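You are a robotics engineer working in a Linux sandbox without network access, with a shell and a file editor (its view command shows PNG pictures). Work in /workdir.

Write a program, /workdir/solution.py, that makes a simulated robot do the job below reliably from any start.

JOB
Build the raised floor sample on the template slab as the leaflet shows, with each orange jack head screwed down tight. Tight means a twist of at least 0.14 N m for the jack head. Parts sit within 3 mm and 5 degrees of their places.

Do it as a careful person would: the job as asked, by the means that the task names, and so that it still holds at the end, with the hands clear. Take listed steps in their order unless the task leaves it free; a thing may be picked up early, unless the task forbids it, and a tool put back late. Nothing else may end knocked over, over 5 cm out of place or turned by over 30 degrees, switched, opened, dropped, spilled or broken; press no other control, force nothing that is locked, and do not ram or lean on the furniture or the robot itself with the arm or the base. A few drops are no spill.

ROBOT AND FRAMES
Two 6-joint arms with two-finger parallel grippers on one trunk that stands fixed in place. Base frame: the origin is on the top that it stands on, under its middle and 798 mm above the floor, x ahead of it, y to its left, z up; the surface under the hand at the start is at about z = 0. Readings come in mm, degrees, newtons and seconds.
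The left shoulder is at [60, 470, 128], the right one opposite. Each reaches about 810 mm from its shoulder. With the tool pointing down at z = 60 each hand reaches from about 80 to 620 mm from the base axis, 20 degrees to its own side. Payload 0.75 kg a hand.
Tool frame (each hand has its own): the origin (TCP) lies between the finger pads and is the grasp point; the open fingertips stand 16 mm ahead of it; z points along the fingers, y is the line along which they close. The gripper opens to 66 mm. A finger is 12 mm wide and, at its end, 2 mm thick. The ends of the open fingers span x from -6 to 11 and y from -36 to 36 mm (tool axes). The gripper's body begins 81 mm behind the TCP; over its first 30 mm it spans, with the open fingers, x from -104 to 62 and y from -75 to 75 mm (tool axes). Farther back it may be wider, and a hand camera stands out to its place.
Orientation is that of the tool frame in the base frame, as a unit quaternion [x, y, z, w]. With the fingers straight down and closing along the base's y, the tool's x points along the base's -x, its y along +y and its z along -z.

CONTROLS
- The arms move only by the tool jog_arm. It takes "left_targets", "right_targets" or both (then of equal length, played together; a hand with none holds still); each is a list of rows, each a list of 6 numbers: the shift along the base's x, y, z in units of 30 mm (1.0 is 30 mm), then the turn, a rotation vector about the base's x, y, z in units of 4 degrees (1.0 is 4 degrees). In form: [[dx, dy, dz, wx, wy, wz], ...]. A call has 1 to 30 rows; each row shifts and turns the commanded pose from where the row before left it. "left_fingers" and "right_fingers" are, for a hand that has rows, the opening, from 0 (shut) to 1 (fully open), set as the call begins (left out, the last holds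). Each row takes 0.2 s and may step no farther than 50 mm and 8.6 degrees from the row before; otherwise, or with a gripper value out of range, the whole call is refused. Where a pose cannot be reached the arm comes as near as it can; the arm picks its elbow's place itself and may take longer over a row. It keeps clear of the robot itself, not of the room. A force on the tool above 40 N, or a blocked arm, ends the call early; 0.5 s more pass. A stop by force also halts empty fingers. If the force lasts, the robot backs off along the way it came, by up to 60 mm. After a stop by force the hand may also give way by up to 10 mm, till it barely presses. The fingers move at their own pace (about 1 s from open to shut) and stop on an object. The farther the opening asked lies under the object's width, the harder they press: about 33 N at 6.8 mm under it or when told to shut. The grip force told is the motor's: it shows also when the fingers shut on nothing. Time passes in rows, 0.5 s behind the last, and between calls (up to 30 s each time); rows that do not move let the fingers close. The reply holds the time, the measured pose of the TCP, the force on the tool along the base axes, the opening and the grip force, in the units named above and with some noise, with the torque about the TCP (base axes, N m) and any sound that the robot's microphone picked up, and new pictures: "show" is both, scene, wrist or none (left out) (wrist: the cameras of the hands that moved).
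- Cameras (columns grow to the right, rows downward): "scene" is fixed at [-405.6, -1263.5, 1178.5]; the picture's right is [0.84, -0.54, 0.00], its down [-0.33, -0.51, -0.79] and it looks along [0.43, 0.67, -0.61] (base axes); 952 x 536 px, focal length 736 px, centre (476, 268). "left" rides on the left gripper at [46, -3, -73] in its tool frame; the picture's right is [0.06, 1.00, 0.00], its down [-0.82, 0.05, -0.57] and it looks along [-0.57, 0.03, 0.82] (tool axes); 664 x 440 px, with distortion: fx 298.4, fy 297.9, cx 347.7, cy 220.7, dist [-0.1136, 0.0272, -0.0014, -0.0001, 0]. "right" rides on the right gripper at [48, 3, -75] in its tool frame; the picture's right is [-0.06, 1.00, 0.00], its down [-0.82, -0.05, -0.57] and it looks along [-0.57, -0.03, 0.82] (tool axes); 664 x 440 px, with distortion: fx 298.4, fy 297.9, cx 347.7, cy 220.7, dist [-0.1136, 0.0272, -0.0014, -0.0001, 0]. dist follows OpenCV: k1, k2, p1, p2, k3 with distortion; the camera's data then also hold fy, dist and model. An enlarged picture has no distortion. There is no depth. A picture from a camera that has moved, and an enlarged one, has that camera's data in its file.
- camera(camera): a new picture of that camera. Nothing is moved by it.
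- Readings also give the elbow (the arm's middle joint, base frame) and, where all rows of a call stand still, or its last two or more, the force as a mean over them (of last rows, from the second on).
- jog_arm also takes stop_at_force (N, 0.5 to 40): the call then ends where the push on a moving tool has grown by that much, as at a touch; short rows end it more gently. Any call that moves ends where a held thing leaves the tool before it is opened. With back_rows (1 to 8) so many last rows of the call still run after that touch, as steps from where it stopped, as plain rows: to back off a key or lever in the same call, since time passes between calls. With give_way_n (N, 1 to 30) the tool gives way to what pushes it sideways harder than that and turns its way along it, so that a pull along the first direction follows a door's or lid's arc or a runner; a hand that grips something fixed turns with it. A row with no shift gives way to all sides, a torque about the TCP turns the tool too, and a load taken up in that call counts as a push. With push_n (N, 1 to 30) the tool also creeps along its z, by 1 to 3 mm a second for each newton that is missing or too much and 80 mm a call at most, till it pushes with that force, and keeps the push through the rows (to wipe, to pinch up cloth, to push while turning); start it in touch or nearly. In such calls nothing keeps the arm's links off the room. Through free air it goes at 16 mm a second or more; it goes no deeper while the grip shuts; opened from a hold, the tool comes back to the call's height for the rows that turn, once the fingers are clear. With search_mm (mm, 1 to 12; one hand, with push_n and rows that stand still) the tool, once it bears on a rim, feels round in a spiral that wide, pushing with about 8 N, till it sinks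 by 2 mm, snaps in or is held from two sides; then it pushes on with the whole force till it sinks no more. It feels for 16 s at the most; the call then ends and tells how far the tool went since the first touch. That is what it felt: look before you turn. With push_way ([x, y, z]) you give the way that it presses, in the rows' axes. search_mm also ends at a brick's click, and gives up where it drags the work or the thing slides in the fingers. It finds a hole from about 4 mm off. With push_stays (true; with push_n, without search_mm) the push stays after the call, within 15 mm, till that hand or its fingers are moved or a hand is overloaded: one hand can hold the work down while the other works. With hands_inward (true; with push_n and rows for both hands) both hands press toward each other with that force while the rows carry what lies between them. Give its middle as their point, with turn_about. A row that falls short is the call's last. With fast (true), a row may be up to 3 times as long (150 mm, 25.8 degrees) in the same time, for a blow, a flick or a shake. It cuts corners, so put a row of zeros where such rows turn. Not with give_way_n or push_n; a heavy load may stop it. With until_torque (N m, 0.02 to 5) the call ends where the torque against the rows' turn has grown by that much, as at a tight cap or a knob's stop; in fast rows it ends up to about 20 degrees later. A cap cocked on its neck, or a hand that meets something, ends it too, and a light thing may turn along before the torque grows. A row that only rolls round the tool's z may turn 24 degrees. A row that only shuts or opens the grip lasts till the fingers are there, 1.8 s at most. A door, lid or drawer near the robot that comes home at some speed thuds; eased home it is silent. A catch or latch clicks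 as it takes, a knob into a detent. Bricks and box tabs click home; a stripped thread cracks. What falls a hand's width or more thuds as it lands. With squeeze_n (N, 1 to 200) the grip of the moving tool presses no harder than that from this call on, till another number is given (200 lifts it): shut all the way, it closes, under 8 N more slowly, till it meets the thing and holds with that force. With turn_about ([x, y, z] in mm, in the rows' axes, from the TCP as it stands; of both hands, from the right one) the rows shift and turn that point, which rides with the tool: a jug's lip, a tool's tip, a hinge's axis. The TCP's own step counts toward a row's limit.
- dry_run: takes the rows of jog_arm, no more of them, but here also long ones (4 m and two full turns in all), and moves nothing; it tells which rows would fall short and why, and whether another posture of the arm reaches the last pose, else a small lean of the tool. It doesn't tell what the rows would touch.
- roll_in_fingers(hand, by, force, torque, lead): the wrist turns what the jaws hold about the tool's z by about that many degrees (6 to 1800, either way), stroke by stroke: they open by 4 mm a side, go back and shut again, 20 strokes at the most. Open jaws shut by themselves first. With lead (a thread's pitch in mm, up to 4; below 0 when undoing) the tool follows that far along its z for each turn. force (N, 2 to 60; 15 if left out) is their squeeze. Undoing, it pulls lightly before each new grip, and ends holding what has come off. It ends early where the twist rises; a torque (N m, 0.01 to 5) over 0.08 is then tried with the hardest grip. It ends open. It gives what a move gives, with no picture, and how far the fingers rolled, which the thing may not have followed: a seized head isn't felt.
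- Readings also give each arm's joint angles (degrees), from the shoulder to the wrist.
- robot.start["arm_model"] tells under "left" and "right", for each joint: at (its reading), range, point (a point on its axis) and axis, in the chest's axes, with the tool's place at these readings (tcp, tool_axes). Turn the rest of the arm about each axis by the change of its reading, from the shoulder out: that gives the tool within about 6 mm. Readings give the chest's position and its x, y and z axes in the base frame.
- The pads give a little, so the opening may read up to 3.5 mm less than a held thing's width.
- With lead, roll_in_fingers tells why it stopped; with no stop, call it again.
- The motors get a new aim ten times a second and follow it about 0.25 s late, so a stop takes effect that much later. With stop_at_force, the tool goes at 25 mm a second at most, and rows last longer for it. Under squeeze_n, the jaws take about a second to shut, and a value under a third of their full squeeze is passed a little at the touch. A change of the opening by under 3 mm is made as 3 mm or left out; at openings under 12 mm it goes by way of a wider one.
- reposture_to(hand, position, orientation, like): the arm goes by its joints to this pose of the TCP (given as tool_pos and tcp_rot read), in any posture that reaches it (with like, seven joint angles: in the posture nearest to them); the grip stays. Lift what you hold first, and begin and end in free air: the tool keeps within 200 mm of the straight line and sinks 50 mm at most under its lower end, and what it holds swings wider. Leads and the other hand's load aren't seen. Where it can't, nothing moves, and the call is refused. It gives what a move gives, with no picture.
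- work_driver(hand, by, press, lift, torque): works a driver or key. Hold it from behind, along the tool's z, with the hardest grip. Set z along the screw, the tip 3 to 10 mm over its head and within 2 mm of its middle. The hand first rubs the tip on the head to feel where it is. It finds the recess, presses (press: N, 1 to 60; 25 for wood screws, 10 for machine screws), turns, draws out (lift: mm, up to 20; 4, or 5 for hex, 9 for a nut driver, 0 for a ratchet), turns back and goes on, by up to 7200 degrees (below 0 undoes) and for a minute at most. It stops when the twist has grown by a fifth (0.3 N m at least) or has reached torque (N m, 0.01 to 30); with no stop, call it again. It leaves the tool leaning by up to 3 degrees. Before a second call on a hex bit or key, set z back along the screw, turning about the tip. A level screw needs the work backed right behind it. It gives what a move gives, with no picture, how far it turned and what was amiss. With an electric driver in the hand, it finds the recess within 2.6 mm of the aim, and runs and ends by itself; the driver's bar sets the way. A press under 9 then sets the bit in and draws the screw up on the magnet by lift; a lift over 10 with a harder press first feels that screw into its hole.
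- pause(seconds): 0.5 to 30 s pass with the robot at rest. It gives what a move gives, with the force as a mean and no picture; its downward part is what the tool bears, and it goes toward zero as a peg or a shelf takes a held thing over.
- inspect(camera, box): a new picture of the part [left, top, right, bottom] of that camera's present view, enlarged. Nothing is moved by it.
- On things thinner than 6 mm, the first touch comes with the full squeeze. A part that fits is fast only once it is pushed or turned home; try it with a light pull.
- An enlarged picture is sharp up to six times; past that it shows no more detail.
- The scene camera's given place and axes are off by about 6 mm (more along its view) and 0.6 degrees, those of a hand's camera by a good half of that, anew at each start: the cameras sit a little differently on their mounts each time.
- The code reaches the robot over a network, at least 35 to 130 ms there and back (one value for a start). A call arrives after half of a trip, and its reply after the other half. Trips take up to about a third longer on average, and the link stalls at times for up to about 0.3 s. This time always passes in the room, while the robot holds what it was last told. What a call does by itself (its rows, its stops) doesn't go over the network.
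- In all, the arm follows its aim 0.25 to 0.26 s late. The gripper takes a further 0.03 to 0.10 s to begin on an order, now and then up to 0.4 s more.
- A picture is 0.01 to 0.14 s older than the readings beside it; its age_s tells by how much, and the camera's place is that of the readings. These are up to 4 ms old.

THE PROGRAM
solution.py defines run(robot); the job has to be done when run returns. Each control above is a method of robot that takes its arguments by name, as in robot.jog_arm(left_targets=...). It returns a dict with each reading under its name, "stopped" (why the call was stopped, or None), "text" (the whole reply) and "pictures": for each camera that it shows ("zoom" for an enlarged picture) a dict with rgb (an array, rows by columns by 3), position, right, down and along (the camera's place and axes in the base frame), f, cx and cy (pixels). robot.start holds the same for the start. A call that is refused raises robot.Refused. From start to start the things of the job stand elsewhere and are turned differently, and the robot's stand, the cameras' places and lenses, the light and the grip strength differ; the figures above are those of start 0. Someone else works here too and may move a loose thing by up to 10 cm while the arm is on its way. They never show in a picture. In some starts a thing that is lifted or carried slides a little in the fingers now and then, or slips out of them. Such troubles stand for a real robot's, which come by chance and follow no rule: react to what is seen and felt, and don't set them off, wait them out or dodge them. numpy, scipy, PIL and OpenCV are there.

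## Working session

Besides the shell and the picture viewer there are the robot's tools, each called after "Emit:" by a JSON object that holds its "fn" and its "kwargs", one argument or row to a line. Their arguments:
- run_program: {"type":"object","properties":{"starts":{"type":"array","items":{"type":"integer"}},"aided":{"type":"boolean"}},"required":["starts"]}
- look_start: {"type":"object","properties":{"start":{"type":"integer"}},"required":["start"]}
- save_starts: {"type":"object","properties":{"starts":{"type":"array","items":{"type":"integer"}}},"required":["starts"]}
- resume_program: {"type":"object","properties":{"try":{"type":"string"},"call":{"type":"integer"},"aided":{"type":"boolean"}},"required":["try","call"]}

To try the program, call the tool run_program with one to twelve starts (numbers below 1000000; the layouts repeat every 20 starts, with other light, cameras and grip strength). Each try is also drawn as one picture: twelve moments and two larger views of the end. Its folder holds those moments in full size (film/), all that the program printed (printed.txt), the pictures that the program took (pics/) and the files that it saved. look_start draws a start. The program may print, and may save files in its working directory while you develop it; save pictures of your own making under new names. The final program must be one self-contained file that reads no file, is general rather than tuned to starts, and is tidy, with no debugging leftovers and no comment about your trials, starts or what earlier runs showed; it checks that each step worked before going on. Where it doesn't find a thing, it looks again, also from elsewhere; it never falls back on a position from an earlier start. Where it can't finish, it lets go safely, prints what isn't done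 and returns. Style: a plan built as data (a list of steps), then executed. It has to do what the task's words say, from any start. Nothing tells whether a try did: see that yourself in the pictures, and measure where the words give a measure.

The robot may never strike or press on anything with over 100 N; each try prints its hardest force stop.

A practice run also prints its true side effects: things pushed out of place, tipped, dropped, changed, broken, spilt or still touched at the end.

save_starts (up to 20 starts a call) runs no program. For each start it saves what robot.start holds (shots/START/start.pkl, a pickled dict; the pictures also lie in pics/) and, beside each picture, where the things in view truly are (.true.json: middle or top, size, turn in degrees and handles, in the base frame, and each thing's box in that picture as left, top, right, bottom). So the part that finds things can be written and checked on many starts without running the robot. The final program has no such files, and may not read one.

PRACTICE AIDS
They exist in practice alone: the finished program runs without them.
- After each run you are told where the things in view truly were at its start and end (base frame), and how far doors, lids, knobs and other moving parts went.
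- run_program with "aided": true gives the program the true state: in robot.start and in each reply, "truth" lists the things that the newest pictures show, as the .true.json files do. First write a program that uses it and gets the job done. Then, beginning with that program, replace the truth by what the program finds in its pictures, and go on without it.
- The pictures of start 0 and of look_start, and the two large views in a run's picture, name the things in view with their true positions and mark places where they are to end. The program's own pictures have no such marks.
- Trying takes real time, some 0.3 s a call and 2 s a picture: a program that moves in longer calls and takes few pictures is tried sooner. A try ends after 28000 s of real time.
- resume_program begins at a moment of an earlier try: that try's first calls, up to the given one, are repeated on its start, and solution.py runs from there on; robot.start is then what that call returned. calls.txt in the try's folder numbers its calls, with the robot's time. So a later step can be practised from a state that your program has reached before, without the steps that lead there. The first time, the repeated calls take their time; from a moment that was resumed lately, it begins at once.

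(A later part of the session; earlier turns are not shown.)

```bash
cd /workdir && sed -n 1,500p lib.py
```

```text
"""Builds the raised floor sample: feet into the slab, heads into the feet, battens, floorboards.

The hand cameras do the measuring. Solid models of the parts are fitted to the edges in their
pictures; the slab serves as the gauge against which each arm's readings are corrected.
Lengths are in mm, angles in degrees, poses are 4 x 4 matrices in the base frame.
"""
import itertools
from dataclasses import dataclass

import cv2
import numpy as np
from numpy.linalg import inv
from scipy import ndimage
from scipy.optimize import least_squares, linear_sum_assignment
from scipy.spatial import ConvexHull
from scipy.spatial.transform import Rotation


class Mishap(Exception):
    """A step did not go as it should; it may be tried again."""


# ---------------------------------------------------------------- poses

UP = np.array([0.0, 0.0, 1.0])


def rot(vector):
    """Rotation matrix of a rotation vector in degrees."""
    return cv2.Rodrigues(np.radians(np.array(vector, float)))[0]


def rotvec(matrix):
    return np.degrees(Rotation.from_matrix(matrix[:3, :3]).as_rotvec())


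def pose(position=(0, 0, 0), rotation=np.eye(3)):
    result = np.eye(4)
    result[:3, :3], result[:3, 3] = rotation, position
    return result


def flat(x, y, z, yaw=0.0):
    return pose((x, y, z), rot((0, 0, yaw)))


def apply(T, points):
    return np.asarray(points, float) @ T[:3, :3].T + T[:3, 3]


def shifted(T, offset):
    return pose(T[:3, 3] + offset, T[:3, :3])


def raised(T, height):
    return shifted(T, UP * height)


def motion(step, pivot):
    """The shift step[:3] together with the turn step[3:] about the pivot."""
    R = rot(step[3:])
    return pose(pivot + step[:3] - R @ pivot, R)


def nudged(T, step):
    return motion(step, T[:3, 3]) @ T


def difference(A, B):
    """The shift and the turn that lead from pose B to pose A."""
    return np.r_[A[:3, 3] - B[:3, 3], rotvec(A[:3, :3] @ B[:3, :3].T)]


def norm(vector):
    return float(np.linalg.norm(vector))


def unit(vectors):
    return vectors / np.maximum(np.linalg.norm(vectors, axis=-1, keepdims=True), 1e-9)


def heading_of(vector):
    return float(np.degrees(np.arctan2(vector[1], vector[0])))


def yaw_of(T):
    return heading_of(T[:, 0])


def tilt_of(T):
    return float(np.degrees(np.arccos(np.clip(T[2, 2], -1, 1))))


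def wrap(angle, period=360.0):
    return (angle + period / 2) % period - period / 2


# ---------------------------------------------------------------- solid models

PINE, CONCRETE, TEAL, BENCH, ORANGE, WALNUT, BLACK, HOLE, FINGER, UNKNOWN = range(10)
COLOURS = np.array([(205, 168, 112), (150, 142, 135), (75, 115, 110), (140, 80, 45), (215, 85, 40),
                    (145, 88, 52), (42, 41, 43), (28, 20, 12), (36, 33, 32), (100, 100, 100)], float)


class Block:
    """A convex solid, given by its corners."""

    def __init__(self, corners, material, edges=True):
        self.corners = corners = np.asarray(corners, float)
        hull = ConvexHull(corners)
        planes = np.unique(hull.equations.round(5) + 0.0, axis=0)
        self.normals, self.offsets, self.material = planes[:, :3], planes[:, 3], material
        self.centre = (corners.min(0) + corners.max(0)) / 2
        self.radius = np.linalg.norm(corners - self.centre, axis=1).max()
        on = np.abs(corners @ self.normals.T + self.offsets) < 0.01
        self.lines = [(corners[i], corners[j]) for i, j in itertools.combinations(hull.vertices, 2)
                      if edges and (on[i] & on[j]).sum() >= 2]

    def hit(self, eye, rays):
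        """Distance along each ray to the surface (inf for a miss), and the normal there."""
        slope = rays @ self.normals.T
        t = -(self.normals @ eye + self.offsets) / np.where(np.abs(slope) < 1e-9, 1e-9, slope)
        enter = np.where(slope <= -1e-9, t, -np.inf)
        near, far = enter.max(1), np.where(slope > -1e-9, t, np.inf).min(1)
        return np.where((near < far) & (near > 0), near, np.inf), self.normals[enter.argmax(1)]

    def outline(self, eye, pitch):
        return [line_samples(a, b, eye, pitch) for a, b in self.lines]


class Round:
    """An upright cylinder."""

    def __init__(self, x, y, r, z0, z1, material, edges=True):
        self.axis, self.r, self.z, self.material, self.edges = np.array([x, y], float), r, (z0, z1), material, edges
        self.centre, self.radius = np.array([x, y, (z0 + z1) / 2]), np.hypot(r, (z1 - z0) / 2)
        self.corners = np.array([(x + r * np.cos(a), y + r * np.sin(a), z) for a in np.arange(16) * np.pi / 8
                                 for z in self.z])

    def hit(self, eye, rays):
        o, d = eye[:2] - self.axis, rays[:, :2]
        a, b = np.maximum((d * d).sum(1), 1e-12), d @ o
        square = b * b - a * (o @ o - self.r ** 2)
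        root = np.sqrt(np.maximum(square, 0))
        ends = (np.array(self.z) - eye[2]) / np.where(np.abs(rays[:, 2:]) < 1e-9, 1e-9, rays[:, 2:])
        side, cap = (-b - root) / a, ends.min(1)
        near, far = np.maximum(side, cap), np.minimum((-b + root) / a, ends.max(1))
        radial = np.c_[(o + side[:, None] * d) / self.r, np.zeros(len(d))]
        normal = np.where((side > cap)[:, None], radial, -np.sign(rays[:, 2:]) * UP)
        return np.where((square > 0) & (near < far) & (near > 0), near, np.inf), normal

    def outline(self, eye, pitch):
        if not self.edges:
            return []
        count = int(np.clip(2 * np.pi * self.r / (pitch * norm(eye - self.centre)), 16, 160))
        angle = np.arange(count) * 2 * np.pi / count
        ring, along = np.c_[np.cos(angle), np.sin(angle)], np.c_[-np.sin(angle), np.cos(angle), np.zeros(count)]
        tall = self.z[1] - self.z[0] > 1
        curves = [(np.c_[self.axis + self.r * ring, np.full(count, z)], along) for z in self.z[0 if tall else 1:]]
        o = eye[:2] - self.axis
        if tall and norm(o) > self.r:
            for side in (-1, 1):
                a = np.arctan2(o[1], o[0]) + side * np.arccos(self.r / norm(o))
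                foot = self.axis + self.r * np.array([np.cos(a), np.sin(a)])
                curves.append(line_samples(np.r_[foot, self.z[0]], np.r_[foot, self.z[1]], eye, pitch))
        return curves


def box(x, y, z, material, edges=True):
    return Block(list(itertools.product(x, y, z)), material, edges)


def line_samples(a, b, eye, pitch):
    """Points on a line, evenly spread as seen from the eye, and its direction at each."""
    da, db = norm(a - eye), norm(b - eye)
    count = int(np.clip(norm((a - eye) / da - (b - eye) / db) / pitch + 0.5, 0, 300))
    s = (np.arange(count) + 0.5) / max(count, 1)
    s = s * da / (s * da + (1 - s) * db)
    return a + s[:, None] * (b - a), np.tile(unit(b - a), (count, 1))


def cast(scene, eye, rays):
    """What each unit ray meets first in a list of (solids, pose): distance, material, normal, list index."""
    depth, material = np.full(len(rays), np.inf), np.full(len(rays), UNKNOWN)
    normal, owner = np.zeros((len(rays), 3)), np.full(len(rays), -1)
    for index, (solids, T) in enumerate(scene):
        local_eye, local_rays = apply(inv(T), eye), rays @ T[:3, :3]
        for solid in solids:
            to = solid.centre - local_eye
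            clear = to @ to - solid.radius ** 2
            some = np.flatnonzero(local_rays @ to > np.sqrt(clear)) if clear > 0 else np.arange(len(rays))
            if len(some):
                t, n = solid.hit(local_eye, local_rays[some])
                nearer = t < depth[some]
                some = some[nearer]
                depth[some], material[some], owner[some] = t[nearer], solid.material, index
                normal[some] = n[nearer] @ T[:3, :3].T
    return depth, material, normal, owner


# Each model stands on z = 0 with its long side along x; the slab's origin is the middle of its top.
POCKETS = [(x, y) for x in (-60.0, 60.0) for y in (-95.0, 95.0)]
POCKET_DEPTH, POCKET_HALF, SLAB_HEIGHT, MAT_HEIGHT = 6.0, 30.65, 26.0, 9.0
FINGERTIP = np.array([4.1, 0.0, 15.7])


def lattice(x, y, z):
    return np.array(list(itertools.product(*(np.linspace(a, b, 1 + int(np.ceil((b - a) / 14))) for a, b in (x, y, z)))))


def slab_solids(length=138.9, width=103.85):
    xs = np.array([-width, -60 - POCKET_HALF, -60 + POCKET_HALF, 60 - POCKET_HALF, 60 + POCKET_HALF, width])
    ys = np.array([-length, -95 - POCKET_HALF, -95 + POCKET_HALF, 95 - POCKET_HALF, 95 + POCKET_HALF, length])
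    z = (-POCKET_DEPTH, 0)
    return ([box((-105, 105), (-140, 140), (-SLAB_HEIGHT, -POCKET_DEPTH), CONCRETE)]
            + [box(x, (-length, length), z, PINE) for x in xs.reshape(3, 2)]
            + [box(x, y, z, PINE) for x in xs[1:5].reshape(2, 2) for y in ys.reshape(3, 2)])


def hole(x, r, z):
    return Round(x, 0, r, z - 0.05, z + 0.02, HOLE)


def finger_wedges(opening, length, margin=0.0, taper=0.265):
    """The ends of both fingers in the tool frame, grown by the margin."""
    return [Block([(x, side * (opening / 2 + y), FINGERTIP[2] + margin - back) for back in (0, length)
                   for x in (FINGERTIP[0] - 4.9 - 0.17 * back - margin, FINGERTIP[0] + 4.9 + 0.255 * back + margin)
                   for y in (-margin, 1.85 + taper * back + margin)], FINGER) for side in (-1, 1)]


def finger_cover(opening, margin=2.0):
    """Solids that cover all that the hand's camera sees of the fingers."""
    return finger_wedges(opening, 84, margin) + [
        Block([(x + margin, side * (opening / 2 + y), z) for y in (-margin, 30)
               for x, z in ((18, -30), (27, -42), (35, -54), (31, -68), (0, -68))], FINGER) for side in (-1, 1)]


@dataclass(eq=False)
class Kind:
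    """A kind of thing: how it looks, how it may lie, how it is held and how it joins the others."""
    name: str
    solids: list
    material: int
    symmetry: float             # a turn about its own z that leaves it as it was
    face: float                 # the height of its broadest outline
    tumbles: tuple = ()         # turns that bring it from upright into its other resting poses
    leanings: tuple = ()        # ... and into those that it may come to after a fall
    width: float = 0.0          # between the fingers
    hold: float = 0.0           # the height at which it is taken ...
    pad: tuple = (0, 0, 0)      # ... by this point of the fingers
    offsets: tuple = ((0, 0),)  # how far from its middle, and how much higher, it may be taken
    lean: float = 45.0          # how far the hand may lean over it
    steady: float = 10.0        # the tilt from which it falls back on its base
    depth: float = 0.0          # how far it slides into its seat
    push: float = 3.5           # the force at which it counts as down
    drop: float = 2.0           # how much of that may be left when the fingers open
    slack: float = 15.0         # how much wider they open then
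    play: float = 2.0           # how far above its seat it may be seen when it is in
    sockets: tuple = ((0, 0, 0),)   # its points that come to lie on pegs of the layer below
    pegs: tuple = ()

    def __post_init__(self):
        self.corners = np.vstack([solid.corners for solid in self.solids])
        self.middle = (self.corners.min(0) + self.corners.max(0)) / 2
        self.core = np.vstack([self.middle + 0.35 * (self.corners - self.middle), self.middle])
        self.bulk = lattice(*zip(self.corners.min(0), self.corners.max(0)))
        self.radius = np.linalg.norm(self.corners - self.middle, axis=1).max()
        self.turns = [flat(0, 0, 0, yaw) for yaw in np.arange(0, 360, self.symmetry)]
        self.round, self.long = self.symmetry < 90, self.symmetry > 90

    def resting(self, tumble=(0, 0, 0), yaw=0.0):
        """Its pose when it lies on z = 0 with its middle over the origin."""
        R = rot((0, 0, yaw)) @ rot(tumble)
        return pose(np.r_[-(R @ self.middle)[:2], -(self.corners @ R[2]).min()], R)

    def like(self, T, other):
        """Of the poses that look the same as T, the one turned most like the other."""
        R = T[:3, :3].T @ other[:3, :3]
        angle = np.degrees(np.arctan2(R[1, 0] - R[0, 1], R[0, 0] + R[1, 1]))
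        return T @ flat(0, 0, 0, angle if self.round else angle - wrap(angle, self.symmetry))


SLAB = Kind("slab", slab_solids(), PINE, symmetry=180, face=SLAB_HEIGHT,
            pegs=tuple((x, y, -POCKET_DEPTH) for x, y in POCKETS))
FOOT = Kind("jack foot", [box((-30, 30), (-30, 30), (0, 4), BLACK), Round(0, 0, 21, 4, 39.8, BLACK),
                          hole(0, 15.2, 39.8)],
            BLACK, symmetry=90, face=10, tumbles=((0, 104, 0),),
            leanings=((0, 25, 0), (18, 18, 0), (0, 50, 0), (35, 35, 0), (0, 75, 0)),
            width=41, hold=26, steady=35, depth=POCKET_DEPTH, play=2.5, pegs=((0, 0, 33),))
HEAD = Kind("jack head", [Round(0, 0, r, z0, z1, ORANGE) for r, z0, z1 in
                          ((13.3, 1, 20.5), (26.1, 20.5, 33), (25.1, 33, 34), (6, 34, 48), (4, 51.9, 52))],
            ORANGE, symmetry=30, face=28, tumbles=((0, 57, 0), (0, 90, 0), (0, 138, 0)),
            leanings=((0, 25, 0), (0, 180, 0)),
            width=51.5, hold=27, depth=7, drop=3, play=4.5, pegs=((0, 0, 34),))
BATTEN = Kind("batten", [box((-125, 125), (-18, 18), (0, 29.6), PINE), hole(-95, 6.75, 29.6), hole(95, 6.75, 29.6),
                         Round(-28.5, 0, 4, 29.6, 42.6, PINE, False), Round(28.5, 0, 4, 29.6, 42.6, PINE, False)],
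              PINE, symmetry=180, face=22, tumbles=((90, 0, 0), (137, 0, 0)), steady=42,
              leanings=((0, 15, 0), (0, 32, 0), (0, 50, 0), (28, 0, 0)),
              width=35.5, hold=17, pad=(2, 0, 4), offsets=((0, 0), (-15, 0), (-45, 0), (0, 14)), lean=30,
              depth=18, push=7, drop=3, sockets=((-95, 0, 0), (95, 0, 0)), pegs=((-28.5, 0, 30), (28.5, 0, 30)))
BOARD = Kind("floorboard", [box((-88, 88), (-27.5, 27.5), (0, 14.6), WALNUT),
                            hole(-60, 4.4, 14.6), hole(60, 4.4, 14.6)],
             WALNUT, symmetry=180, face=12, steady=60,
             leanings=((0, 15, 0), (0, 32, 0), (0, 50, 0), (0, 65, 0), (28, 0, 0), (55, 0, 0), (30, 35, 0)),
             width=54, hold=11, pad=(4, 0, 12), offsets=((0, 0), (-15, 0), (-30, 0), (-45, 0), (-60, 0)), lean=38,
             depth=14, push=5, drop=10, slack=7, sockets=((-60, 0, 0), (60, 0, 0)))
LAYERS = [SLAB, FOOT, HEAD, BATTEN, BOARD]
THREAD_PITCH, THREAD_LENGTH = 4.0, 12.4

# What the slab lies on and the leaflet that stands behind it, in the slab's frame.
GROUND = [box((-150, 450), (-430, 430), (-35, -26), TEAL), box((-400, 900), (-700, 900), (-60, -35), BENCH, False)]
LEAFLET = [box((243 + 0.4 * z, 440), (-210, 210), (-26, z - 6), UNKNOWN, False) for z in range(0, 260, 20)]

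# ---------------------------------------------------------------- fitting models to pictures


def redness(rgb):
    """Of a warm colour, 1 if it is reddish and 0 if it is yellowish; neither shade nor glare changes it."""
    r, g, b = np.moveaxis(rgb, -1, 0)
    return np.clip(5 - 10 * (g - b) / np.maximum(r - b, 1), 0, 1)


def tone(rgb):
    """Colour as two log ratios, which shade hardly changes, and a lightly weighted log brightness.

    Light that bleaches a reddish face is taken off first, and the red that the camera has cut is put back.
    """
    (r, g, b), reddish = np.moveaxis(rgb, -1, 0), redness(rgb)
    r = r + reddish * np.maximum(r - 200, 0) ** 2 / 40
    glare = reddish * np.maximum(np.minimum(r - 150, (b - 0.19 * r) / 0.81), 0)
    r, g, b = np.log(np.maximum([r, g, b] - glare, 0) + 14.0)
    return np.stack([r - g, b - g, 0.25 * np.log(rgb + 14.0).mean(-1)], -1)


TONES = tone(COLOURS)


class View:
    """A picture without distortion, and the pose T of its camera."""

    def __init__(self, picture, gains=1.0):
        self.f, self.centre = picture["f"], np.array([picture["cx"], picture["cy"]]) - 0.5
        axes = np.c_[picture["right"], picture["down"], picture["along"]]
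        self.T = pose(picture["position"], Rotation.from_matrix(axes).as_matrix())
        self.image = cv2.GaussianBlur((picture["rgb"] * gains).astype(np.float32), (0, 0), 1.0)
        self.size = np.array(self.image.shape[1::-1])
        self.blind = []

    @property
    def eye(self):
        return self.T[:3, 3]

    def project(self, points):
        local = apply(inv(self.T), points)
        return self.centre + self.f * local[..., :2] / np.maximum(local[..., 2:], 1e-3)

    def rays(self, pixels):
        xy = (np.asarray(pixels, float) - self.centre) / self.f
        return unit(np.concatenate([xy, np.ones_like(xy[..., :1])], -1)) @ self.T[:3, :3].T

    def on_level(self, pixels, z):
        rays = self.rays(pixels)
        return self.eye + rays * (z - self.eye[2]) / np.minimum(rays[..., 2:], -1e-3)

    def inside(self, pixels, margin=4):
        return ((pixels > margin) & (pixels < self.size - 1 - margin)).all(-1)

    def sample(self, pixels):
        grid = pixels.astype(np.float32)
        colours = cv2.remap(self.image, grid[..., 0], grid[..., 1], cv2.INTER_CUBIC, borderMode=cv2.BORDER_REPLICATE)
        return np.maximum(colours, 0)

    def hidden(self, pixels):
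        """Which pixels the hand covers; its solids are kept in the camera's frame."""
        return cast([(solids, self.T @ T) for solids, T in self.blind], self.eye, self.rays(pixels))[3] >= 0


@dataclass
class Edges:
    """Points where a model should show an edge in a view, and the edges found across each of them."""
    view: View
    points: np.ndarray
    across: np.ndarray
    start: np.ndarray
    worth: np.ndarray
    offsets: np.ndarray
    merits: np.ndarray


def find_edges(view, bodies, others, reach, spacing):
    """Look up to reach pixels to either side of every visible edge of the bodies."""
    points, along = [np.zeros((0, 3))], [np.zeros((0, 3))]
    for solids, T in bodies:
        eye = apply(inv(T), view.eye)
        for solid in solids:
            for p, d in solid.outline(eye, spacing / view.f):
                points.append(apply(T, p))
                along.append(d @ T[:3, :3].T)
    points, along = np.vstack(points), np.vstack(along)
    pixels = view.project(points)
    keep = view.inside(pixels) & ((points - view.eye) @ view.T[:3, 2] > 20)
    points, along, pixels = points[keep], along[keep], pixels[keep]
    along = unit(view.project(points + 0.1 * along) - pixels)
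    across = np.c_[-along[:, 1], along[:, 0]]
    distance = np.linalg.norm(points - view.eye, axis=1)
    sides = [cast(bodies + others, view.eye, view.rays(pixels + s * across)) for s in (-0.2, 0.2, -2.5, 2.5)]
    (d0, m0, n0, _), (d1, m1, n1, _) = sides[:2]
    near = 0.5 + 4 * np.sqrt(distance / view.f)
    keep = (np.abs(np.minimum(d0, d1) - distance) < near) & ~view.hidden(pixels)
    with np.errstate(invalid="ignore"):
        keep &= (m0 != m1) | ((n0 * n1).sum(1) < 0.7) | (np.abs(d0 - d1) > near)
    alone = np.all([(a[1] == b[1]) & ((a[2] * b[2]).sum(1) > 0.5) for a, b in zip(sides[:2], sides[2:])], axis=0)
    if not keep.any():
        return None
    points, pixels, along, across, m0, m1, alone = (a[keep] for a in (points, pixels, along, across, m0, m1, alone))
    span = np.arange(-int(reach) - 4, int(reach) + 5)
    line = pixels[:, None] + span[:, None] * across[:, None]
    profile = sum(view.sample(line + s * along[:, None]) for s in (-2.0, 0.0, 2.0)) / 3
    slope = np.linalg.norm(profile[:, 2:] - profile[:, :-2], axis=2)
    before, here, after = slope[:, 1:-3], slope[:, 2:-2], slope[:, 3:-1]
    peak = (here >= before) & (here > after) & view.inside(line[:, 3:-3], 2)
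    offsets = span[3:-3] + 0.5 * (before - after) / np.minimum(before - 2 * here + after, -1e-6) * peak
    tones = tone(profile)
    change = tones[:, 6:] - tones[:, :-6]
    wanted = TONES[m1] - TONES[m0]
    contrast = np.linalg.norm(wanted, axis=1)
    agreement = np.maximum((change * unit(wanted)[:, None]).sum(2), 0)
    coloured = (np.minimum(agreement / np.minimum(0.5 * contrast + 1e-6, 0.25)[:, None], 1)
                * agreement / (np.linalg.norm(change, axis=2) + 1e-6))
    crease = (contrast < 0.13) | (m0 == UNKNOWN) | (m1 == UNKNOWN)
    strength = here / (here + 0.04 * profile[:, 3:-3].mean(2) + 3)
    tinted = np.isin([m0, m1], (PINE, CONCRETE)).all(0)     # concrete in the shade of pine takes on its colour
    coloured = np.maximum(coloured, 0.4 * tinted[:, None] * strength ** 2)
    merits = peak * strength ** 2 * np.where(crease[:, None], 0.4, coloured)
    best = np.argsort(-merits, axis=1)[:, :5]
    return Edges(view, points, across, pixels, np.where(crease, 0.4, 1.0) * np.where(alone, 1.0, 0.15),
                 np.take_along_axis(offsets, best, 1), np.take_along_axis(merits, best, 1))


def edge_terms(edges, M, pivot, width):
    """For the model moved by M: each point's way to its edge, the trust in it and its derivative."""
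    view, points = edges.view, apply(M, edges.points)
    pixels = view.project(points)
    ways = edges.offsets - ((pixels - edges.start) * edges.across).sum(1)[:, None]
    weights = edges.merits * np.exp(-0.5 * (ways / width) ** 2)
    total = weights.sum(1)
    way = (weights * ways).sum(1) / (total + 1e-12)
    gradient = np.c_[view.f * edges.across, -((pixels - view.centre) * edges.across).sum(1)] @ view.T[:3, :3].T
    gradient /= ((points - view.eye) @ view.T[:3, 2])[:, None]
    return way, total / (total + 0.12), np.c_[gradient, np.radians(np.cross(points - pivot, gradient))]


@dataclass
class Fit:
    """The motion that lays a model on the pictures, and how well they bear it out."""
    M: np.ndarray
    support: float
    count: float
    information: np.ndarray


def fit(views, bodies, others, spread, pivot, reach, spacing=6.0):
    """Move the bodies as one, within the given spread (shifts, then turns about the pivot), onto their edges.

    reach is how far from its place in the pictures the model may start, in mm at the bodies.
    """
    prior = np.diag(1.0 / np.square(spread))
    M, found, information = np.eye(4), [], np.zeros((6, 6))
    scales = [view.f / norm(view.eye - bodies[0][1][:3, 3]) for view in views]
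    widest = max(reach * max(scales), 4.0)
    stages = max(2, int(np.ceil(np.log(widest / 1.5) / np.log(3))))
    ladder = np.geomspace(widest, 1.5, stages + 1)
    for wide, narrow in zip(ladder, ladder[1:]):
        moved = [(solids, M @ T) for solids, T in bodies]
        found = [(find_edges(view, moved, others, max(1.3 * wide * scale / max(scales), 4), spacing), scale)
                 for view, scale in zip(views, scales)]
        found = [(edges, scale / max(scales)) for edges, scale in found if edges]
        if not found:
            return Fit(M, 0.0, 0.0, information)
        further = np.eye(4)
        for width in np.geomspace(0.7 * wide, 0.6 * narrow, 7):
            centre = apply(further @ M, pivot)
            information, pull = np.zeros((6, 6)), np.zeros(6)
            for edges, share in found:
                own = max(width * share, 0.9)
                way, trust, J = edge_terms(edges, further, centre, own)
                weighted = J.T * trust * edges.worth / (1.5 * own) ** 2
                information, pull = information + weighted @ J, pull + weighted @ way
            so_far = np.r_[centre - pivot, rotvec(further @ M)]
            further = motion(np.linalg.solve(information + prior, pull - prior @ so_far), centre) @ further
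        M = further @ M
    trust = np.concatenate([edge_terms(edges, further, pivot, 1.3)[1] for edges, _ in found])
    weight = np.concatenate([edges.worth for edges, _ in found])
    return Fit(M, float(trust @ weight / weight.sum()), float(trust @ weight), information)



# ---------------------------------------------------------------- finding things in a picture

CELL = 2.5
```

```bash
cd /workdir && sed -n 500,980p lib.py
```

```text
CELL = 2.5
TABLE = np.array([(0.0, -720.0), (720.0, 720.0)])


def paint(canvas, low, points, value):
    """Fill the outline of the points on a map whose first cell lies at low."""
    cells = np.round((points[:, 1::-1] - low[::-1]) / CELL * 8).astype(np.int32)
    cv2.fillConvexPoly(canvas, cv2.convexHull(cells), float(value), shift=3)


class Relief:
    """The heights of some bodies over the table, each grown sideways by the margin."""

    def __init__(self, bodies, margin=0.0):
        self.heights = np.zeros(((TABLE[1] - TABLE[0]) / CELL).astype(int), np.float32)
        for corners in sorted((apply(T, solid.corners) for solids, T in bodies for solid in solids),
                              key=lambda corners: corners[:, 2].max()):
            paint(self.heights, TABLE[0], corners, corners[:, 2].max())
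        size = 2 * int(margin / CELL) + 1
        self.heights = cv2.dilate(self.heights, cv2.getStructuringElement(cv2.MORPH_ELLIPSE, (size, size)))
        self.levels = np.unique(self.heights)

    def under(self, points):
        cells = np.clip(np.round((points[..., :2] - TABLE[0]) / CELL), 0, np.array(self.heights.shape) - 1).astype(int)
        return self.heights[cells[..., 0], cells[..., 1]]

    def clearance(self, points):
        return float((points[..., 2] - self.under(points)).min())


def evidence(view, material, known, ground, low, high, level):
    """A map of the view on a level: which way the colour comes nearer to the material's, and how near it is.

    It is blank where a known body is seen, and has no slope along the edges that the ground accounts for.
    """
    grid = np.stack(np.meshgrid(*(np.arange(a, b, CELL) for a, b in zip(low, high)), [level], indexing="ij"), -1)
    pixels = view.project(grid[:, :, 0])
    rgb = view.sample(np.clip(pixels, -1, 2000))
    unlike = np.linalg.norm(tone(rgb) - TONES[material], axis=2)
    if material == WALNUT:      # pine is near it in tone, but yellowish
        unlike += 0.25 * np.clip((rgb[..., 0] - rgb[..., 2]) / 30, 0, 1) * (1 - redness(rgb))
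    slope = -np.dstack(np.gradient(cv2.GaussianBlur(unlike, (0, 0), 0.8)))
    slope /= np.linalg.norm(slope, axis=2, keepdims=True) + 0.02
    coarse = pixels[::2, ::2]
    free, behind = view.inside(coarse), np.full(coarse.shape[:2], UNKNOWN)
    _, behind[free], _, owner = cast(known + ground, view.eye, view.rays(coarse[free]))
    free[free] = ~view.hidden(coarse[free]) & ~np.isin(owner, range(len(known)))
    plain = ndimage.maximum_filter(behind, 3) == ndimage.minimum_filter(behind, 3)
    masks = np.kron(np.dstack([free & plain, free & plain, free]), np.ones((2, 2, 1)))[:len(pixels), :pixels.shape[1]]
    return (np.dstack([slope, np.clip(1.5 - unlike / 0.4, -1, 1)]) * masks).astype(np.float32)


def stencil(kind, T, eye, level, centre, half):
    """What the evidence around the centre is like if a thing of the kind lies at T."""
    mask = np.zeros((2 * half + 1, 2 * half + 1), np.float32)
    for solid in kind.solids:
        rays = apply(T, solid.corners) - eye
        paint(mask, centre[:2] - half * CELL, eye + rays * (level - eye[2]) / rays[:, 2:], 1)
    slope = np.dstack(np.gradient(cv2.GaussianBlur(mask, (0, 0), 0.8)))
    rim, area = max(np.linalg.norm(slope, axis=2).sum(), 1), max(mask.sum(), 1)
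    return np.dstack([0.7 * slope / rim, 0.3 * mask / area]).astype(np.float32)


@dataclass(eq=False)
class Find:
    """A pose at which a thing may lie, with how well its outline and its edges suit the picture."""
    kind: Kind
    T: np.ndarray
    likeness: float
    support: float = 0.0

    @property
    def middle(self):
        return apply(self.T, self.kind.middle)

    @property
    def score(self):
        return (self.likeness + self.support) / 2 - (0.05 if tilt_of(self.T) > 30 else 0.0)


def refit(views, kind, T, others, shift, turn, spin, reach, enough=15):
    """Fit one thing, starting from T; it may be shifted, tilted and spun by about so much.

    Gives the pose and its support, which is less if not enough points of its edges are seen.
    """
    spread = [shift] * 3 + [turn, turn, 0.01 if kind.round and tilt_of(T) < 20 else spin]
    found = fit(views, [(kind.solids, T)], others, spread, apply(T, kind.middle), reach, 4)
    return found.M @ T, found.support * min(found.count / enough, 1)


def likeliest(fits):
    return max(fits, key=lambda pair: pair[1])


def search(view, kind, known, ground, area, most, expected=None, least=0.45, floor=MAT_HEIGHT, askew=False):
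    """Find things of a kind within the area, no lower than the floor; if askew, they may also lean on others.

    The known bodies are passed over; the ground bears things.
    """
    step = min(np.degrees(8 / kind.radius), 18)
    yaws = [0] if kind.round else np.arange(0, kind.symmetry - step / 2, step)
    half, play, level = int(1.3 * kind.radius / CELL) + 3, 8, floor + kind.face
    rim = half + play
    field = evidence(view, kind.material, known, ground, area[0] - rim * CELL, area[1] + (rim + 1) * CELL, level)
    relief = Relief(known + ground)

    def place(cell):
        return np.r_[area[0] + CELL * cell, level]

    def along_sight(point, z):
        return view.eye + (point - view.eye) * (z - view.eye[2]) / (point[2] - view.eye[2])

    def alighted(T, cell):
        """The resting pose T on the line of sight through the cell, as low as the things under it allow."""
        for z in np.unique(np.maximum(relief.levels, floor)):
            there = shifted(T, np.r_[along_sight(place(cell), z + apply(T, kind.middle)[2])[:2], z])
            core = apply(there, kind.core)
            if z > 130 or (relief.under(core) <= np.maximum(z, core[:, 2] - kind.middle[2])).all():
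                break
        return there

    def scores(T, cell):
        patch = field[cell[0]:cell[0] + 2 * rim + 1, cell[1]:cell[1] + 2 * rim + 1]
        return cv2.matchTemplate(patch, stencil(kind, T, view.eye, level, place(cell), half), cv2.TM_CCORR)

    def matched(cell, tumble, yaws):
        """The best match near the cell for a way of lying."""
        table = np.array([scores(alighted(kind.resting(tumble, yaw), cell), cell) for yaw in yaws])
        best, *offset = np.unravel_index(table.argmax(), table.shape)
        return Find(kind, alighted(kind.resting(tumble, yaws[best]), cell + offset - play), float(table.max()))

    def fitted(guess):
        T, support = refit([view], kind, guess.T, known + ground, *((10, 7, 10, 11) if askew else (5, 3, 8, 9)))
        cell = cell_of(T)
        return Find(kind, T, float(scores(T, cell)[play - 1:play + 2, play - 1:play + 2].max()), support)

    def cell_of(T):
        cell = np.round((along_sight(apply(T, kind.middle), level)[:2] - area[0]) / CELL).astype(int)
        return np.clip(cell, 0, np.array(field.shape[:2]) - 2 * rim - 1)

    blurred = cv2.GaussianBlur(field, (0, 0), 1.0)
    rough = np.max([cv2.matchTemplate(blurred, stencil(kind, kind.resting(yaw=yaw), UP * 1e5, 0, np.zeros(3), half),
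                                      cv2.TM_CCORR) for yaw in yaws], axis=0)[play:-play, play:-play]
    peaks = np.argwhere((rough == ndimage.maximum_filter(rough, int(1.2 * kind.radius / CELL))) & (rough > least / 2))
    finds = [] if expected is None else [fitted(Find(kind, expected, 0.0))]
    for cell in sorted(peaks, key=lambda cell: -rough[tuple(cell)])[:most]:
        guesses = [matched(cell, (0, 0, 0), yaws)]
        if guesses[0].likeness < least - 0.15:
            continue
        tried = [fitted(guess) for guess in guesses if guess.likeness > least]
        if not any(find.score > 0.75 for find in tried):
            around = yaw_of(guesses[0].T) + np.arange(-28, 29, 4)
            around = np.r_[around, around + 180] if kind.long else np.arange(0, 360, step)
            guesses += [matched(cell, tumble, around) for tumble in kind.tumbles + kind.leanings * askew]
            best = sorted(guesses, key=lambda guess: -guess.likeness)[:3]
            tried += [fitted(guess) for guess in best if guess is not guesses[0]
                      and guess.likeness > max(least, best[0].likeness - (0.08 if askew else 0.03))]
        finds += sorted(tried, key=lambda find: -find.score)[:3 if askew else 1]
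    return sorted(finds, key=lambda find: -find.score)


# ---------------------------------------------------------------- arms

UPPER_ARM, FOREARM, HAND = np.array([60.0, 0.0, 300.0]), 300.0, 200.0
JOINT_RANGE = np.array([(-172, 172), (-100, 67), (33, 164), (-172, 172), (12, 123), (-170, 170)], float)
DOWN, FULL_OPENING, ROW_UNITS = rot((0, 180, 0)), 66.0, np.array([30.0, 30, 30, 4, 4, 4])
CEILING = 335.0             # above this height a hand can hardly point down
JOINT_STIFFNESS = 4800.0    # N mm for each degree, at the shoulder and the elbow
PRELOAD = 14.0              # N that keep a foot in its pocket while its head is turned
FREE_TWIST, TIGHT_TWIST = 0.11, 0.33    # N m as the wrist reads them, its own friction included


def about_y(angle):
    return rot((0, angle, 0))


def about_z(angle):
    return rot((0, 0, angle))


def forward(q, shoulder):
    """The tool's pose at the joint angles q."""
    upper = about_z(q[0]) @ about_y(q[1])
    lower = upper @ about_y(q[2])
    hand = lower @ about_z(q[3]) @ about_y(q[4]) @ about_z(q[5])
    return pose(shoulder + upper @ UPPER_ARM + FOREARM * lower[:, 2] + HAND * hand[:, 2], hand)


def backward(T, shoulder):
    """Joint angles for a pose of the tool, elbow up; out of reach, those of the stretched arm."""
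    wrist = T[:3, 3] - HAND * T[:3, 2] - shoulder
    upper, bend = norm(UPPER_ARM), np.degrees(np.arctan2(UPPER_ARM[0], UPPER_ARM[2]))
    span = min(norm(wrist), upper + FOREARM)
    at_shoulder, at_elbow = np.degrees(np.arccos(np.clip([
        (upper ** 2 + span ** 2 - FOREARM ** 2) / (2 * upper * span),
        (upper ** 2 + FOREARM ** 2 - span ** 2) / (2 * upper * FOREARM)], -1, 1)))
    heading, slope = np.degrees([np.arctan2(wrist[1], wrist[0]), np.arctan2(norm(wrist[:2]), wrist[2])])
    q = [heading, slope - at_shoulder - bend, 180 - at_elbow + bend]
    R = (about_z(q[0]) @ about_y(q[1] + q[2])).T @ T[:3, :3]
    return np.r_[q, np.degrees([np.arctan2(R[1, 2], R[0, 2]), np.arccos(np.clip(R[2, 2], -1, 1)),
                                np.arctan2(R[2, 1], -R[2, 0])])]


def pointing(position, yaw=0.0, lean=0.0):
    """A tool pose with the fingers down; at yaw 0 the camera looks along x, and a lean lifts its view."""
    return pose(position, about_z(yaw) @ about_y(-lean) @ DOWN)


def drawn_back(tool, distance):
    """The pose moved upward within the plane of the fingers."""
    return shifted(tool, distance * unit(UP - tool[2, 1] * tool[:3, 1]))


@dataclass
class Sighting:
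    """Where a view shows the slab in its camera's frame, how surely, and how well the edges bear that out."""
    view: View
    slab: np.ndarray
    weight: np.ndarray
    support: float


class Calibration:
    """How an arm differs from its readings: joint offsets, the place of its base, the camera's mount."""

    SPREAD = np.array([1.0, 1.0, 1.0, 4.0, 3.0, 4.0, 100, 100, 3, 0.5, 0.5, 10, 3.5, 3.5, 6.0, 0.4, 0.4, 0.4])

    def __init__(self, values, shoulder, mount):
        self.values, self.shoulder, self.offsets = values, shoulder, values[:6]
        self.base, self.camera = motion(values[6:12], shoulder), mount @ pose(values[12:15], rot(values[15:]))

    def tool(self, reading):
        return self.base @ forward(backward(reading, self.shoulder) + self.offsets, self.shoulder)

    def joints(self, T):
        return backward(inv(self.base) @ T, self.shoulder) - self.offsets


class Arm:
    """One arm with its camera. Poses are true ones: the calibration turns them into readings and back."""

    def __init__(self, robot, name):
        self.robot, self.name, self.side = robot, name, 1 if name == "left" else -1
        self.shoulder = np.array([60.0, 470.0 * self.side, 128.0])
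        self.take(robot.start)
        hangs = norm(rotvec(self.reading[:3, :3] @ DOWN.T)) < 3     # then it is commanded straight down, and sags
        self.aim = pose(self.reading[:3, 3], DOWN) if hangs else self.reading
        self.lens = robot.start["pictures"][name]
        self.mount = inv(self.reading) @ View(self.lens).T
        self.shut = False
        self.forget()

    def forget(self):
        self.model = Calibration(np.zeros(len(Calibration.SPREAD)), self.shoulder, self.mount)
        self.sightings, self.fingertips, self.gains = [], None, np.ones(3)

    def take(self, reply):
        turn = Rotation.from_quat(reply[self.name + "_tcp_rot"]).as_matrix()
        self.reading = pose(reply[self.name + "_tool_pos"], turn)
        self.opening, self.thrust = reply[self.name + "_grip_width"], reply[self.name + "_wrist_force"][2]
        self.twist, self.reply = reply[self.name + "_torque"][2], reply

    @property
    def tool(self):
        return self.model.tool(self.reading)

    @property
    def command(self):
        return self.model.tool(self.aim)

    def leeway(self, T):
        """How far the joint nearest to its limit stays from it; below zero the pose is out of reach."""
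        q = self.model.joints(T)
        return float(min((q - JOINT_RANGE[:, 0]).min(), (JOINT_RANGE[:, 1] - q).min()))

    def within_reach(self, T):
        """The pose, drawn down and toward the shoulder as far as it takes for elbow and wrist to reach it."""
        T = raised(T, min(CEILING - T[2, 3], 0))
        toward = unit((self.shoulder - T[:3, 3] + HAND * T[:3, 2]) * (1, 1, 0))
        nearer = (shifted(T, toward * way) for way in range(0, 300, 4))
        return next((T for T in nearer for q in [self.model.joints(T)]
                     if q[2] > JOINT_RANGE[2, 0] + 2 and q[4] < JOINT_RANGE[4, 1]), T)

    def readings(self, start, goal, pace):
        """Readings on the straight way from one to the true goal, the wrist rolling the way its joint allows."""
        ends = [start, forward(self.model.joints(goal), self.shoulder)]
        rolls = [backward(T, self.shoulder)[5] for T in ends]
        first, last = (T[:3, :3] @ about_z(-roll) for T, roll in zip(ends, rolls))
        swing, shift = rotvec(last @ first.T), ends[1][:3, 3] - start[:3, 3]
        for count in itertools.count(max(1, int(np.ceil(norm(shift) / pace)))):
            way = [pose(start[:3, 3] + s * shift, rot(swing * s) @ first @ about_z(np.interp(s, (0, 1), rolls)))
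                   for s in np.linspace(0, 1, count + 1)]
            if max(norm(difference(b, a)[3:]) for a, b in zip(way, way[1:])) <= min(8.4, 1 + pace / 4):
                return way[1:]

    def jog(self, steps, opening=None, **options):
        """Shift and turn the command by these steps, one to a row; tells whether no awaited torque has ended them."""
        if opening is not None:
            options[self.name + "_fingers"], self.shut = float(np.clip(opening / FULL_OPENING, 0, 1)), opening == 0
        for first in range(0, len(steps), 30):
            some = np.array(steps[first:first + 30], float)
            self.take(self.robot.jog_arm(**{self.name + "_targets": (some / ROW_UNITS).tolist()}, **options))
            for step in some:
                self.aim = nudged(self.aim, step)
            why = self.reply["stopped"]
            if why or any("out of reach" in key for key in self.reply):
                short, self.aim = norm(difference(self.aim, self.reading)), self.reading
                if why and "until_torque" in options and "torque" in why:
                    return False
                if why or short > 20:
                    raise Mishap(f"the {self.name} arm stopped: {why or 'out of reach'}")
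        return True

    def move(self, *poses, pace=45.0, rest=0, **options):
        """Go through the poses in straight lines, pace mm to a row."""
        way = [self.aim]
        for T in poses:
            way += self.readings(way[-1], T, pace)
        return self.jog([difference(b, a) for a, b in zip(way, way[1:])] + [np.zeros(6)] * rest, **options)

    def grip(self, opening):
        self.jog([np.zeros(6)], opening)

    def rise(self, height):
        clear = drawn_back(self.command, height / 2)
        self.move(*map(self.within_reach, (clear, raised(clear, height / 2))), pace=14, rest=1)

    def descend(self, goal):
        """Come down on the goal through free air in stages, making up for the lag that each one shows."""
        bias = np.zeros(6)
        for height in (38, 20, 8, 0, 0, 0):
            stage = self.within_reach(drawn_back(goal, height))
            self.move(self.within_reach(nudged(stage, bias)), pace=9)
            miss = difference(self.tool, stage)
            if height < 30 and miss[2] > 6 and self.thrust > 8:
                raise Mishap("the fingers met something")
            if height == 0 and miss[2] < 1.2:
                break
            bias -= 0.8 * np.clip(miss, -10, 10)

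    def lower(self, goal, rim, push, lever=30.0):
        """Feel down toward the goal, steering while above the rim, till the tool bears with the push.

        The lever is how far from the tool the aim matters. Tells how far above the goal it has stopped.
        """
        bias, free, dawdles = difference(self.command, goal) * (0, 0, 1, 0, 0, 0), [], 0
        self.move(self.within_reach(nudged(goal, bias)), pace=20)
        for _ in range(60):
            miss = difference(self.tool, goal)
            above = miss[2] - rim
            if above > 2 and self.thrust < 6 or not free:
                free.append(self.thrust)
            if self.thrust - np.median(free[-6:]) > push + 4 * (above > 3) or miss[2] < -4:
                break
            step = np.clip((above - 4) / 3, 2, 7)
            if above > -1:
                bias -= np.clip(miss, -3, 3) * (0.7, 0.7, 0, 0.5, 0.5, 0.5)
                if above < 5 and norm(miss[:2]) + lever * np.radians(abs(miss[5])) > 1.3 and dawdles < 6:
                    step, dawdles = 0.7, dawdles + 1
            bias[2] -= step
            self.move(nudged(goal, bias), pace=8)
        return miss[2]

    def bear(self, force):
        """Bend shoulder and elbow alone, so that a tool that is held up presses straight down with that much more."""
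        q = backward(self.aim, self.shoulder)
        levers = norm((self.reading[:3, 3] - self.shoulder)[:2]), FOREARM * np.sin(np.radians(q[1] + q[2]))
        q[1:3] += force * np.array(levers) / JOINT_STIFFNESS
        self.jog([difference(forward(q, self.shoulder), self.aim) / 3] * 3)

    def turn(self, angle, **options):
        """Turn the tool clockwise about the upright, the command keeping its lead on it."""
        start, lead = self.tool, difference(self.command, self.tool)
        angles = np.linspace(0, angle, 1 + int(np.ceil(angle / 5)))[1:]
        return self.move(*(nudged(nudged(start, np.r_[np.zeros(5), -a]), lead) for a in angles), **options)

    def stroke(self, sweep):
        """Screw what the fingers hold on by up to sweep degrees, in small steps wherever it may resist.

        Tells how far it went, and whether it has become tight.
        """
        start, turned, easy = yaw_of(self.tool), 0.0, 0
        self.bear(PRELOAD)
        for _ in range(50):
            easy = easy + 1 if self.twist < FREE_TWIST else 0
            if easy < 4:
                self.turn(3)
            elif not self.turn(sweep - turned, until_torque=0.15):
                self.bear(PRELOAD)
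                easy = 0
            turned = wrap(start - yaw_of(self.tool) - sweep / 2) + sweep / 2
            if self.twist > TIGHT_TWIST or turned > sweep - 4:
                break
        tight = self.twist > TIGHT_TWIST
        self.bear(-0.6 * PRELOAD)
        return turned, tight

    def look(self, focus=None, radius=0.0):
        """A view from the hand: all it sees, or enlarged to a ball of that radius around the focus."""
        size = np.array(self.lens["rgb"].shape[1::-1])
        centre, half = size / 2, size / 2
        if focus is not None:
            local = apply(inv(self.tool @ self.model.camera), focus)
            half = size / 2 * np.clip(self.lens["f"] * radius / local[2] / (size[1] / 2), 0.2, 1)
            centre = (self.lens["cx"], self.lens["cy"]) + self.lens["f"] * local[:2] / local[2]
            centre = np.clip(centre, half, size - half)
        box = [int(round(v)) for v in np.r_[centre - half, centre + half]]
        return self.view_of(self.robot.inspect(camera=self.name, box=box)["pictures"]["zoom"])

    def view_of(self, picture):
        view = View(picture, self.gains)
        view.reading, view.T = self.reading, self.tool @ self.model.camera
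        view.blind = [(finger_cover(self.opening), inv(self.model.camera))]
        return view

    def balance(self, view):
        """Set the camera's colour gains so that the grey fingers look grey."""
        pixels = np.mgrid[8:view.size[0]:8, 8:view.size[1]:8].reshape(2, -1).T
        fingers = [(finger_wedges(self.opening, 70, -1.5), view.T @ inv(self.model.camera))]
        colours = view.sample(pixels[cast(fingers, view.eye, view.rays(pixels))[3] >= 0][None])[0]
        gains = self.gains * COLOURS[FINGER] / (np.median(colours, axis=0) + 1)
        self.gains = gains / gains.mean()

    def sight_fingers(self, views):
        """Find the open fingertips in the view that shows them best; this ties the camera to the hand."""
        tips = finger_wedges(self.opening, 22)
        for tip in tips:
            tip.lines = [line for line in tip.lines if max(line[0][2], line[1][2]) > FINGERTIP[2] - 1]
        behind = [([box((-300, 300), (-300, 300), (100, 110), PINE, False)], np.eye(4))]
        for view in views:
            view.T, view.blind = self.mount, []
        found = max((fit([view], [(tips, np.eye(4))], behind, [4, 4, 7, 0.4, 0.4, 0.4], view.eye, 10)
                     for view in views), key=lambda found: found.support)
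        if found.support < 0.45:
            raise Mishap(f"the {self.name} camera doesn't show the fingertips")
        self.fingertips = apply(inv(self.mount) @ found.M, FINGERTIP)

    def sight_slab(self, view, slab, others, doubt=0):
        """Fit the slab in a view near where the calibration puts it, or with the camera turned by up to doubt."""
        camera = self.model.tool(view.reading) @ self.model.camera

        def fitted(camera, spread, pivot, reach):
            view.T = camera
            found = fit([view], [(SLAB.solids, slab)], others, np.repeat(spread, 3), pivot, reach)
            return found, inv(found.M) @ camera

        if doubt:
            turns = itertools.product(np.arange(-doubt, doubt + 1, 3), repeat=2)
            eye, reach = camera[:3, 3], 3 + 0.035 * norm((camera - slab)[:3, 3])
            rough = [fitted(camera @ pose(rotation=rot((*turn, 0))), (6, 2), eye, reach)[1] for turn in turns]
            _, camera = max((fitted(T, (20, 5), slab[:3, 3], 4) for T in rough), key=lambda pair: pair[0].support)
        found, camera = fitted(camera, (20, 5) if doubt else (4, 0.4), slab[:3, 3], 3 if doubt else 5)
        covariance = np.linalg.inv(found.information + 1e-3 * np.eye(6)) + np.diag(np.square([0.2] * 3 + [0.06] * 3))
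        return Sighting(view, inv(camera) @ slab, np.linalg.cholesky(np.linalg.inv(covariance)).T,
                        found.support * min(found.count / 40, 1))

    def calibrate(self, slab):
        """Find the calibration that agrees with the sightings, trusting less those that the others speak against."""
        sightings = [sighting for sighting in self.sightings if sighting.support > 0.5]

        def misses(model):
            return np.reshape([s.weight @ difference(model.tool(s.view.reading) @ model.camera @ s.slab, slab)
                               for s in sightings], (-1, 6))

        def misfit(values, trust):
            model = Calibration(values, self.shoulder, self.mount)
            tips = [] if self.fingertips is None else (apply(model.camera, self.fingertips) - FINGERTIP) / 0.4
            return np.r_[values / Calibration.SPREAD, (trust * misses(model)).ravel(), tips]

        trust = 1.0
        for _ in range(4):
            values = least_squares(misfit, self.model.values, method="lm", args=(trust,)).x
            self.model = Calibration(values, self.shoulder, self.mount)
            trust = 1 / np.hypot(1, np.linalg.norm(misses(self.model), axis=1, keepdims=True) / 2.5)
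        return int((trust > 0.4).sum())


# ---------------------------------------------------------------- what is known of the table

FLOORS, BUILDING_AREA = (35.0, 75.0, 113.0), np.array([(-160.0, -195.0), (160.0, 195.0)])
```

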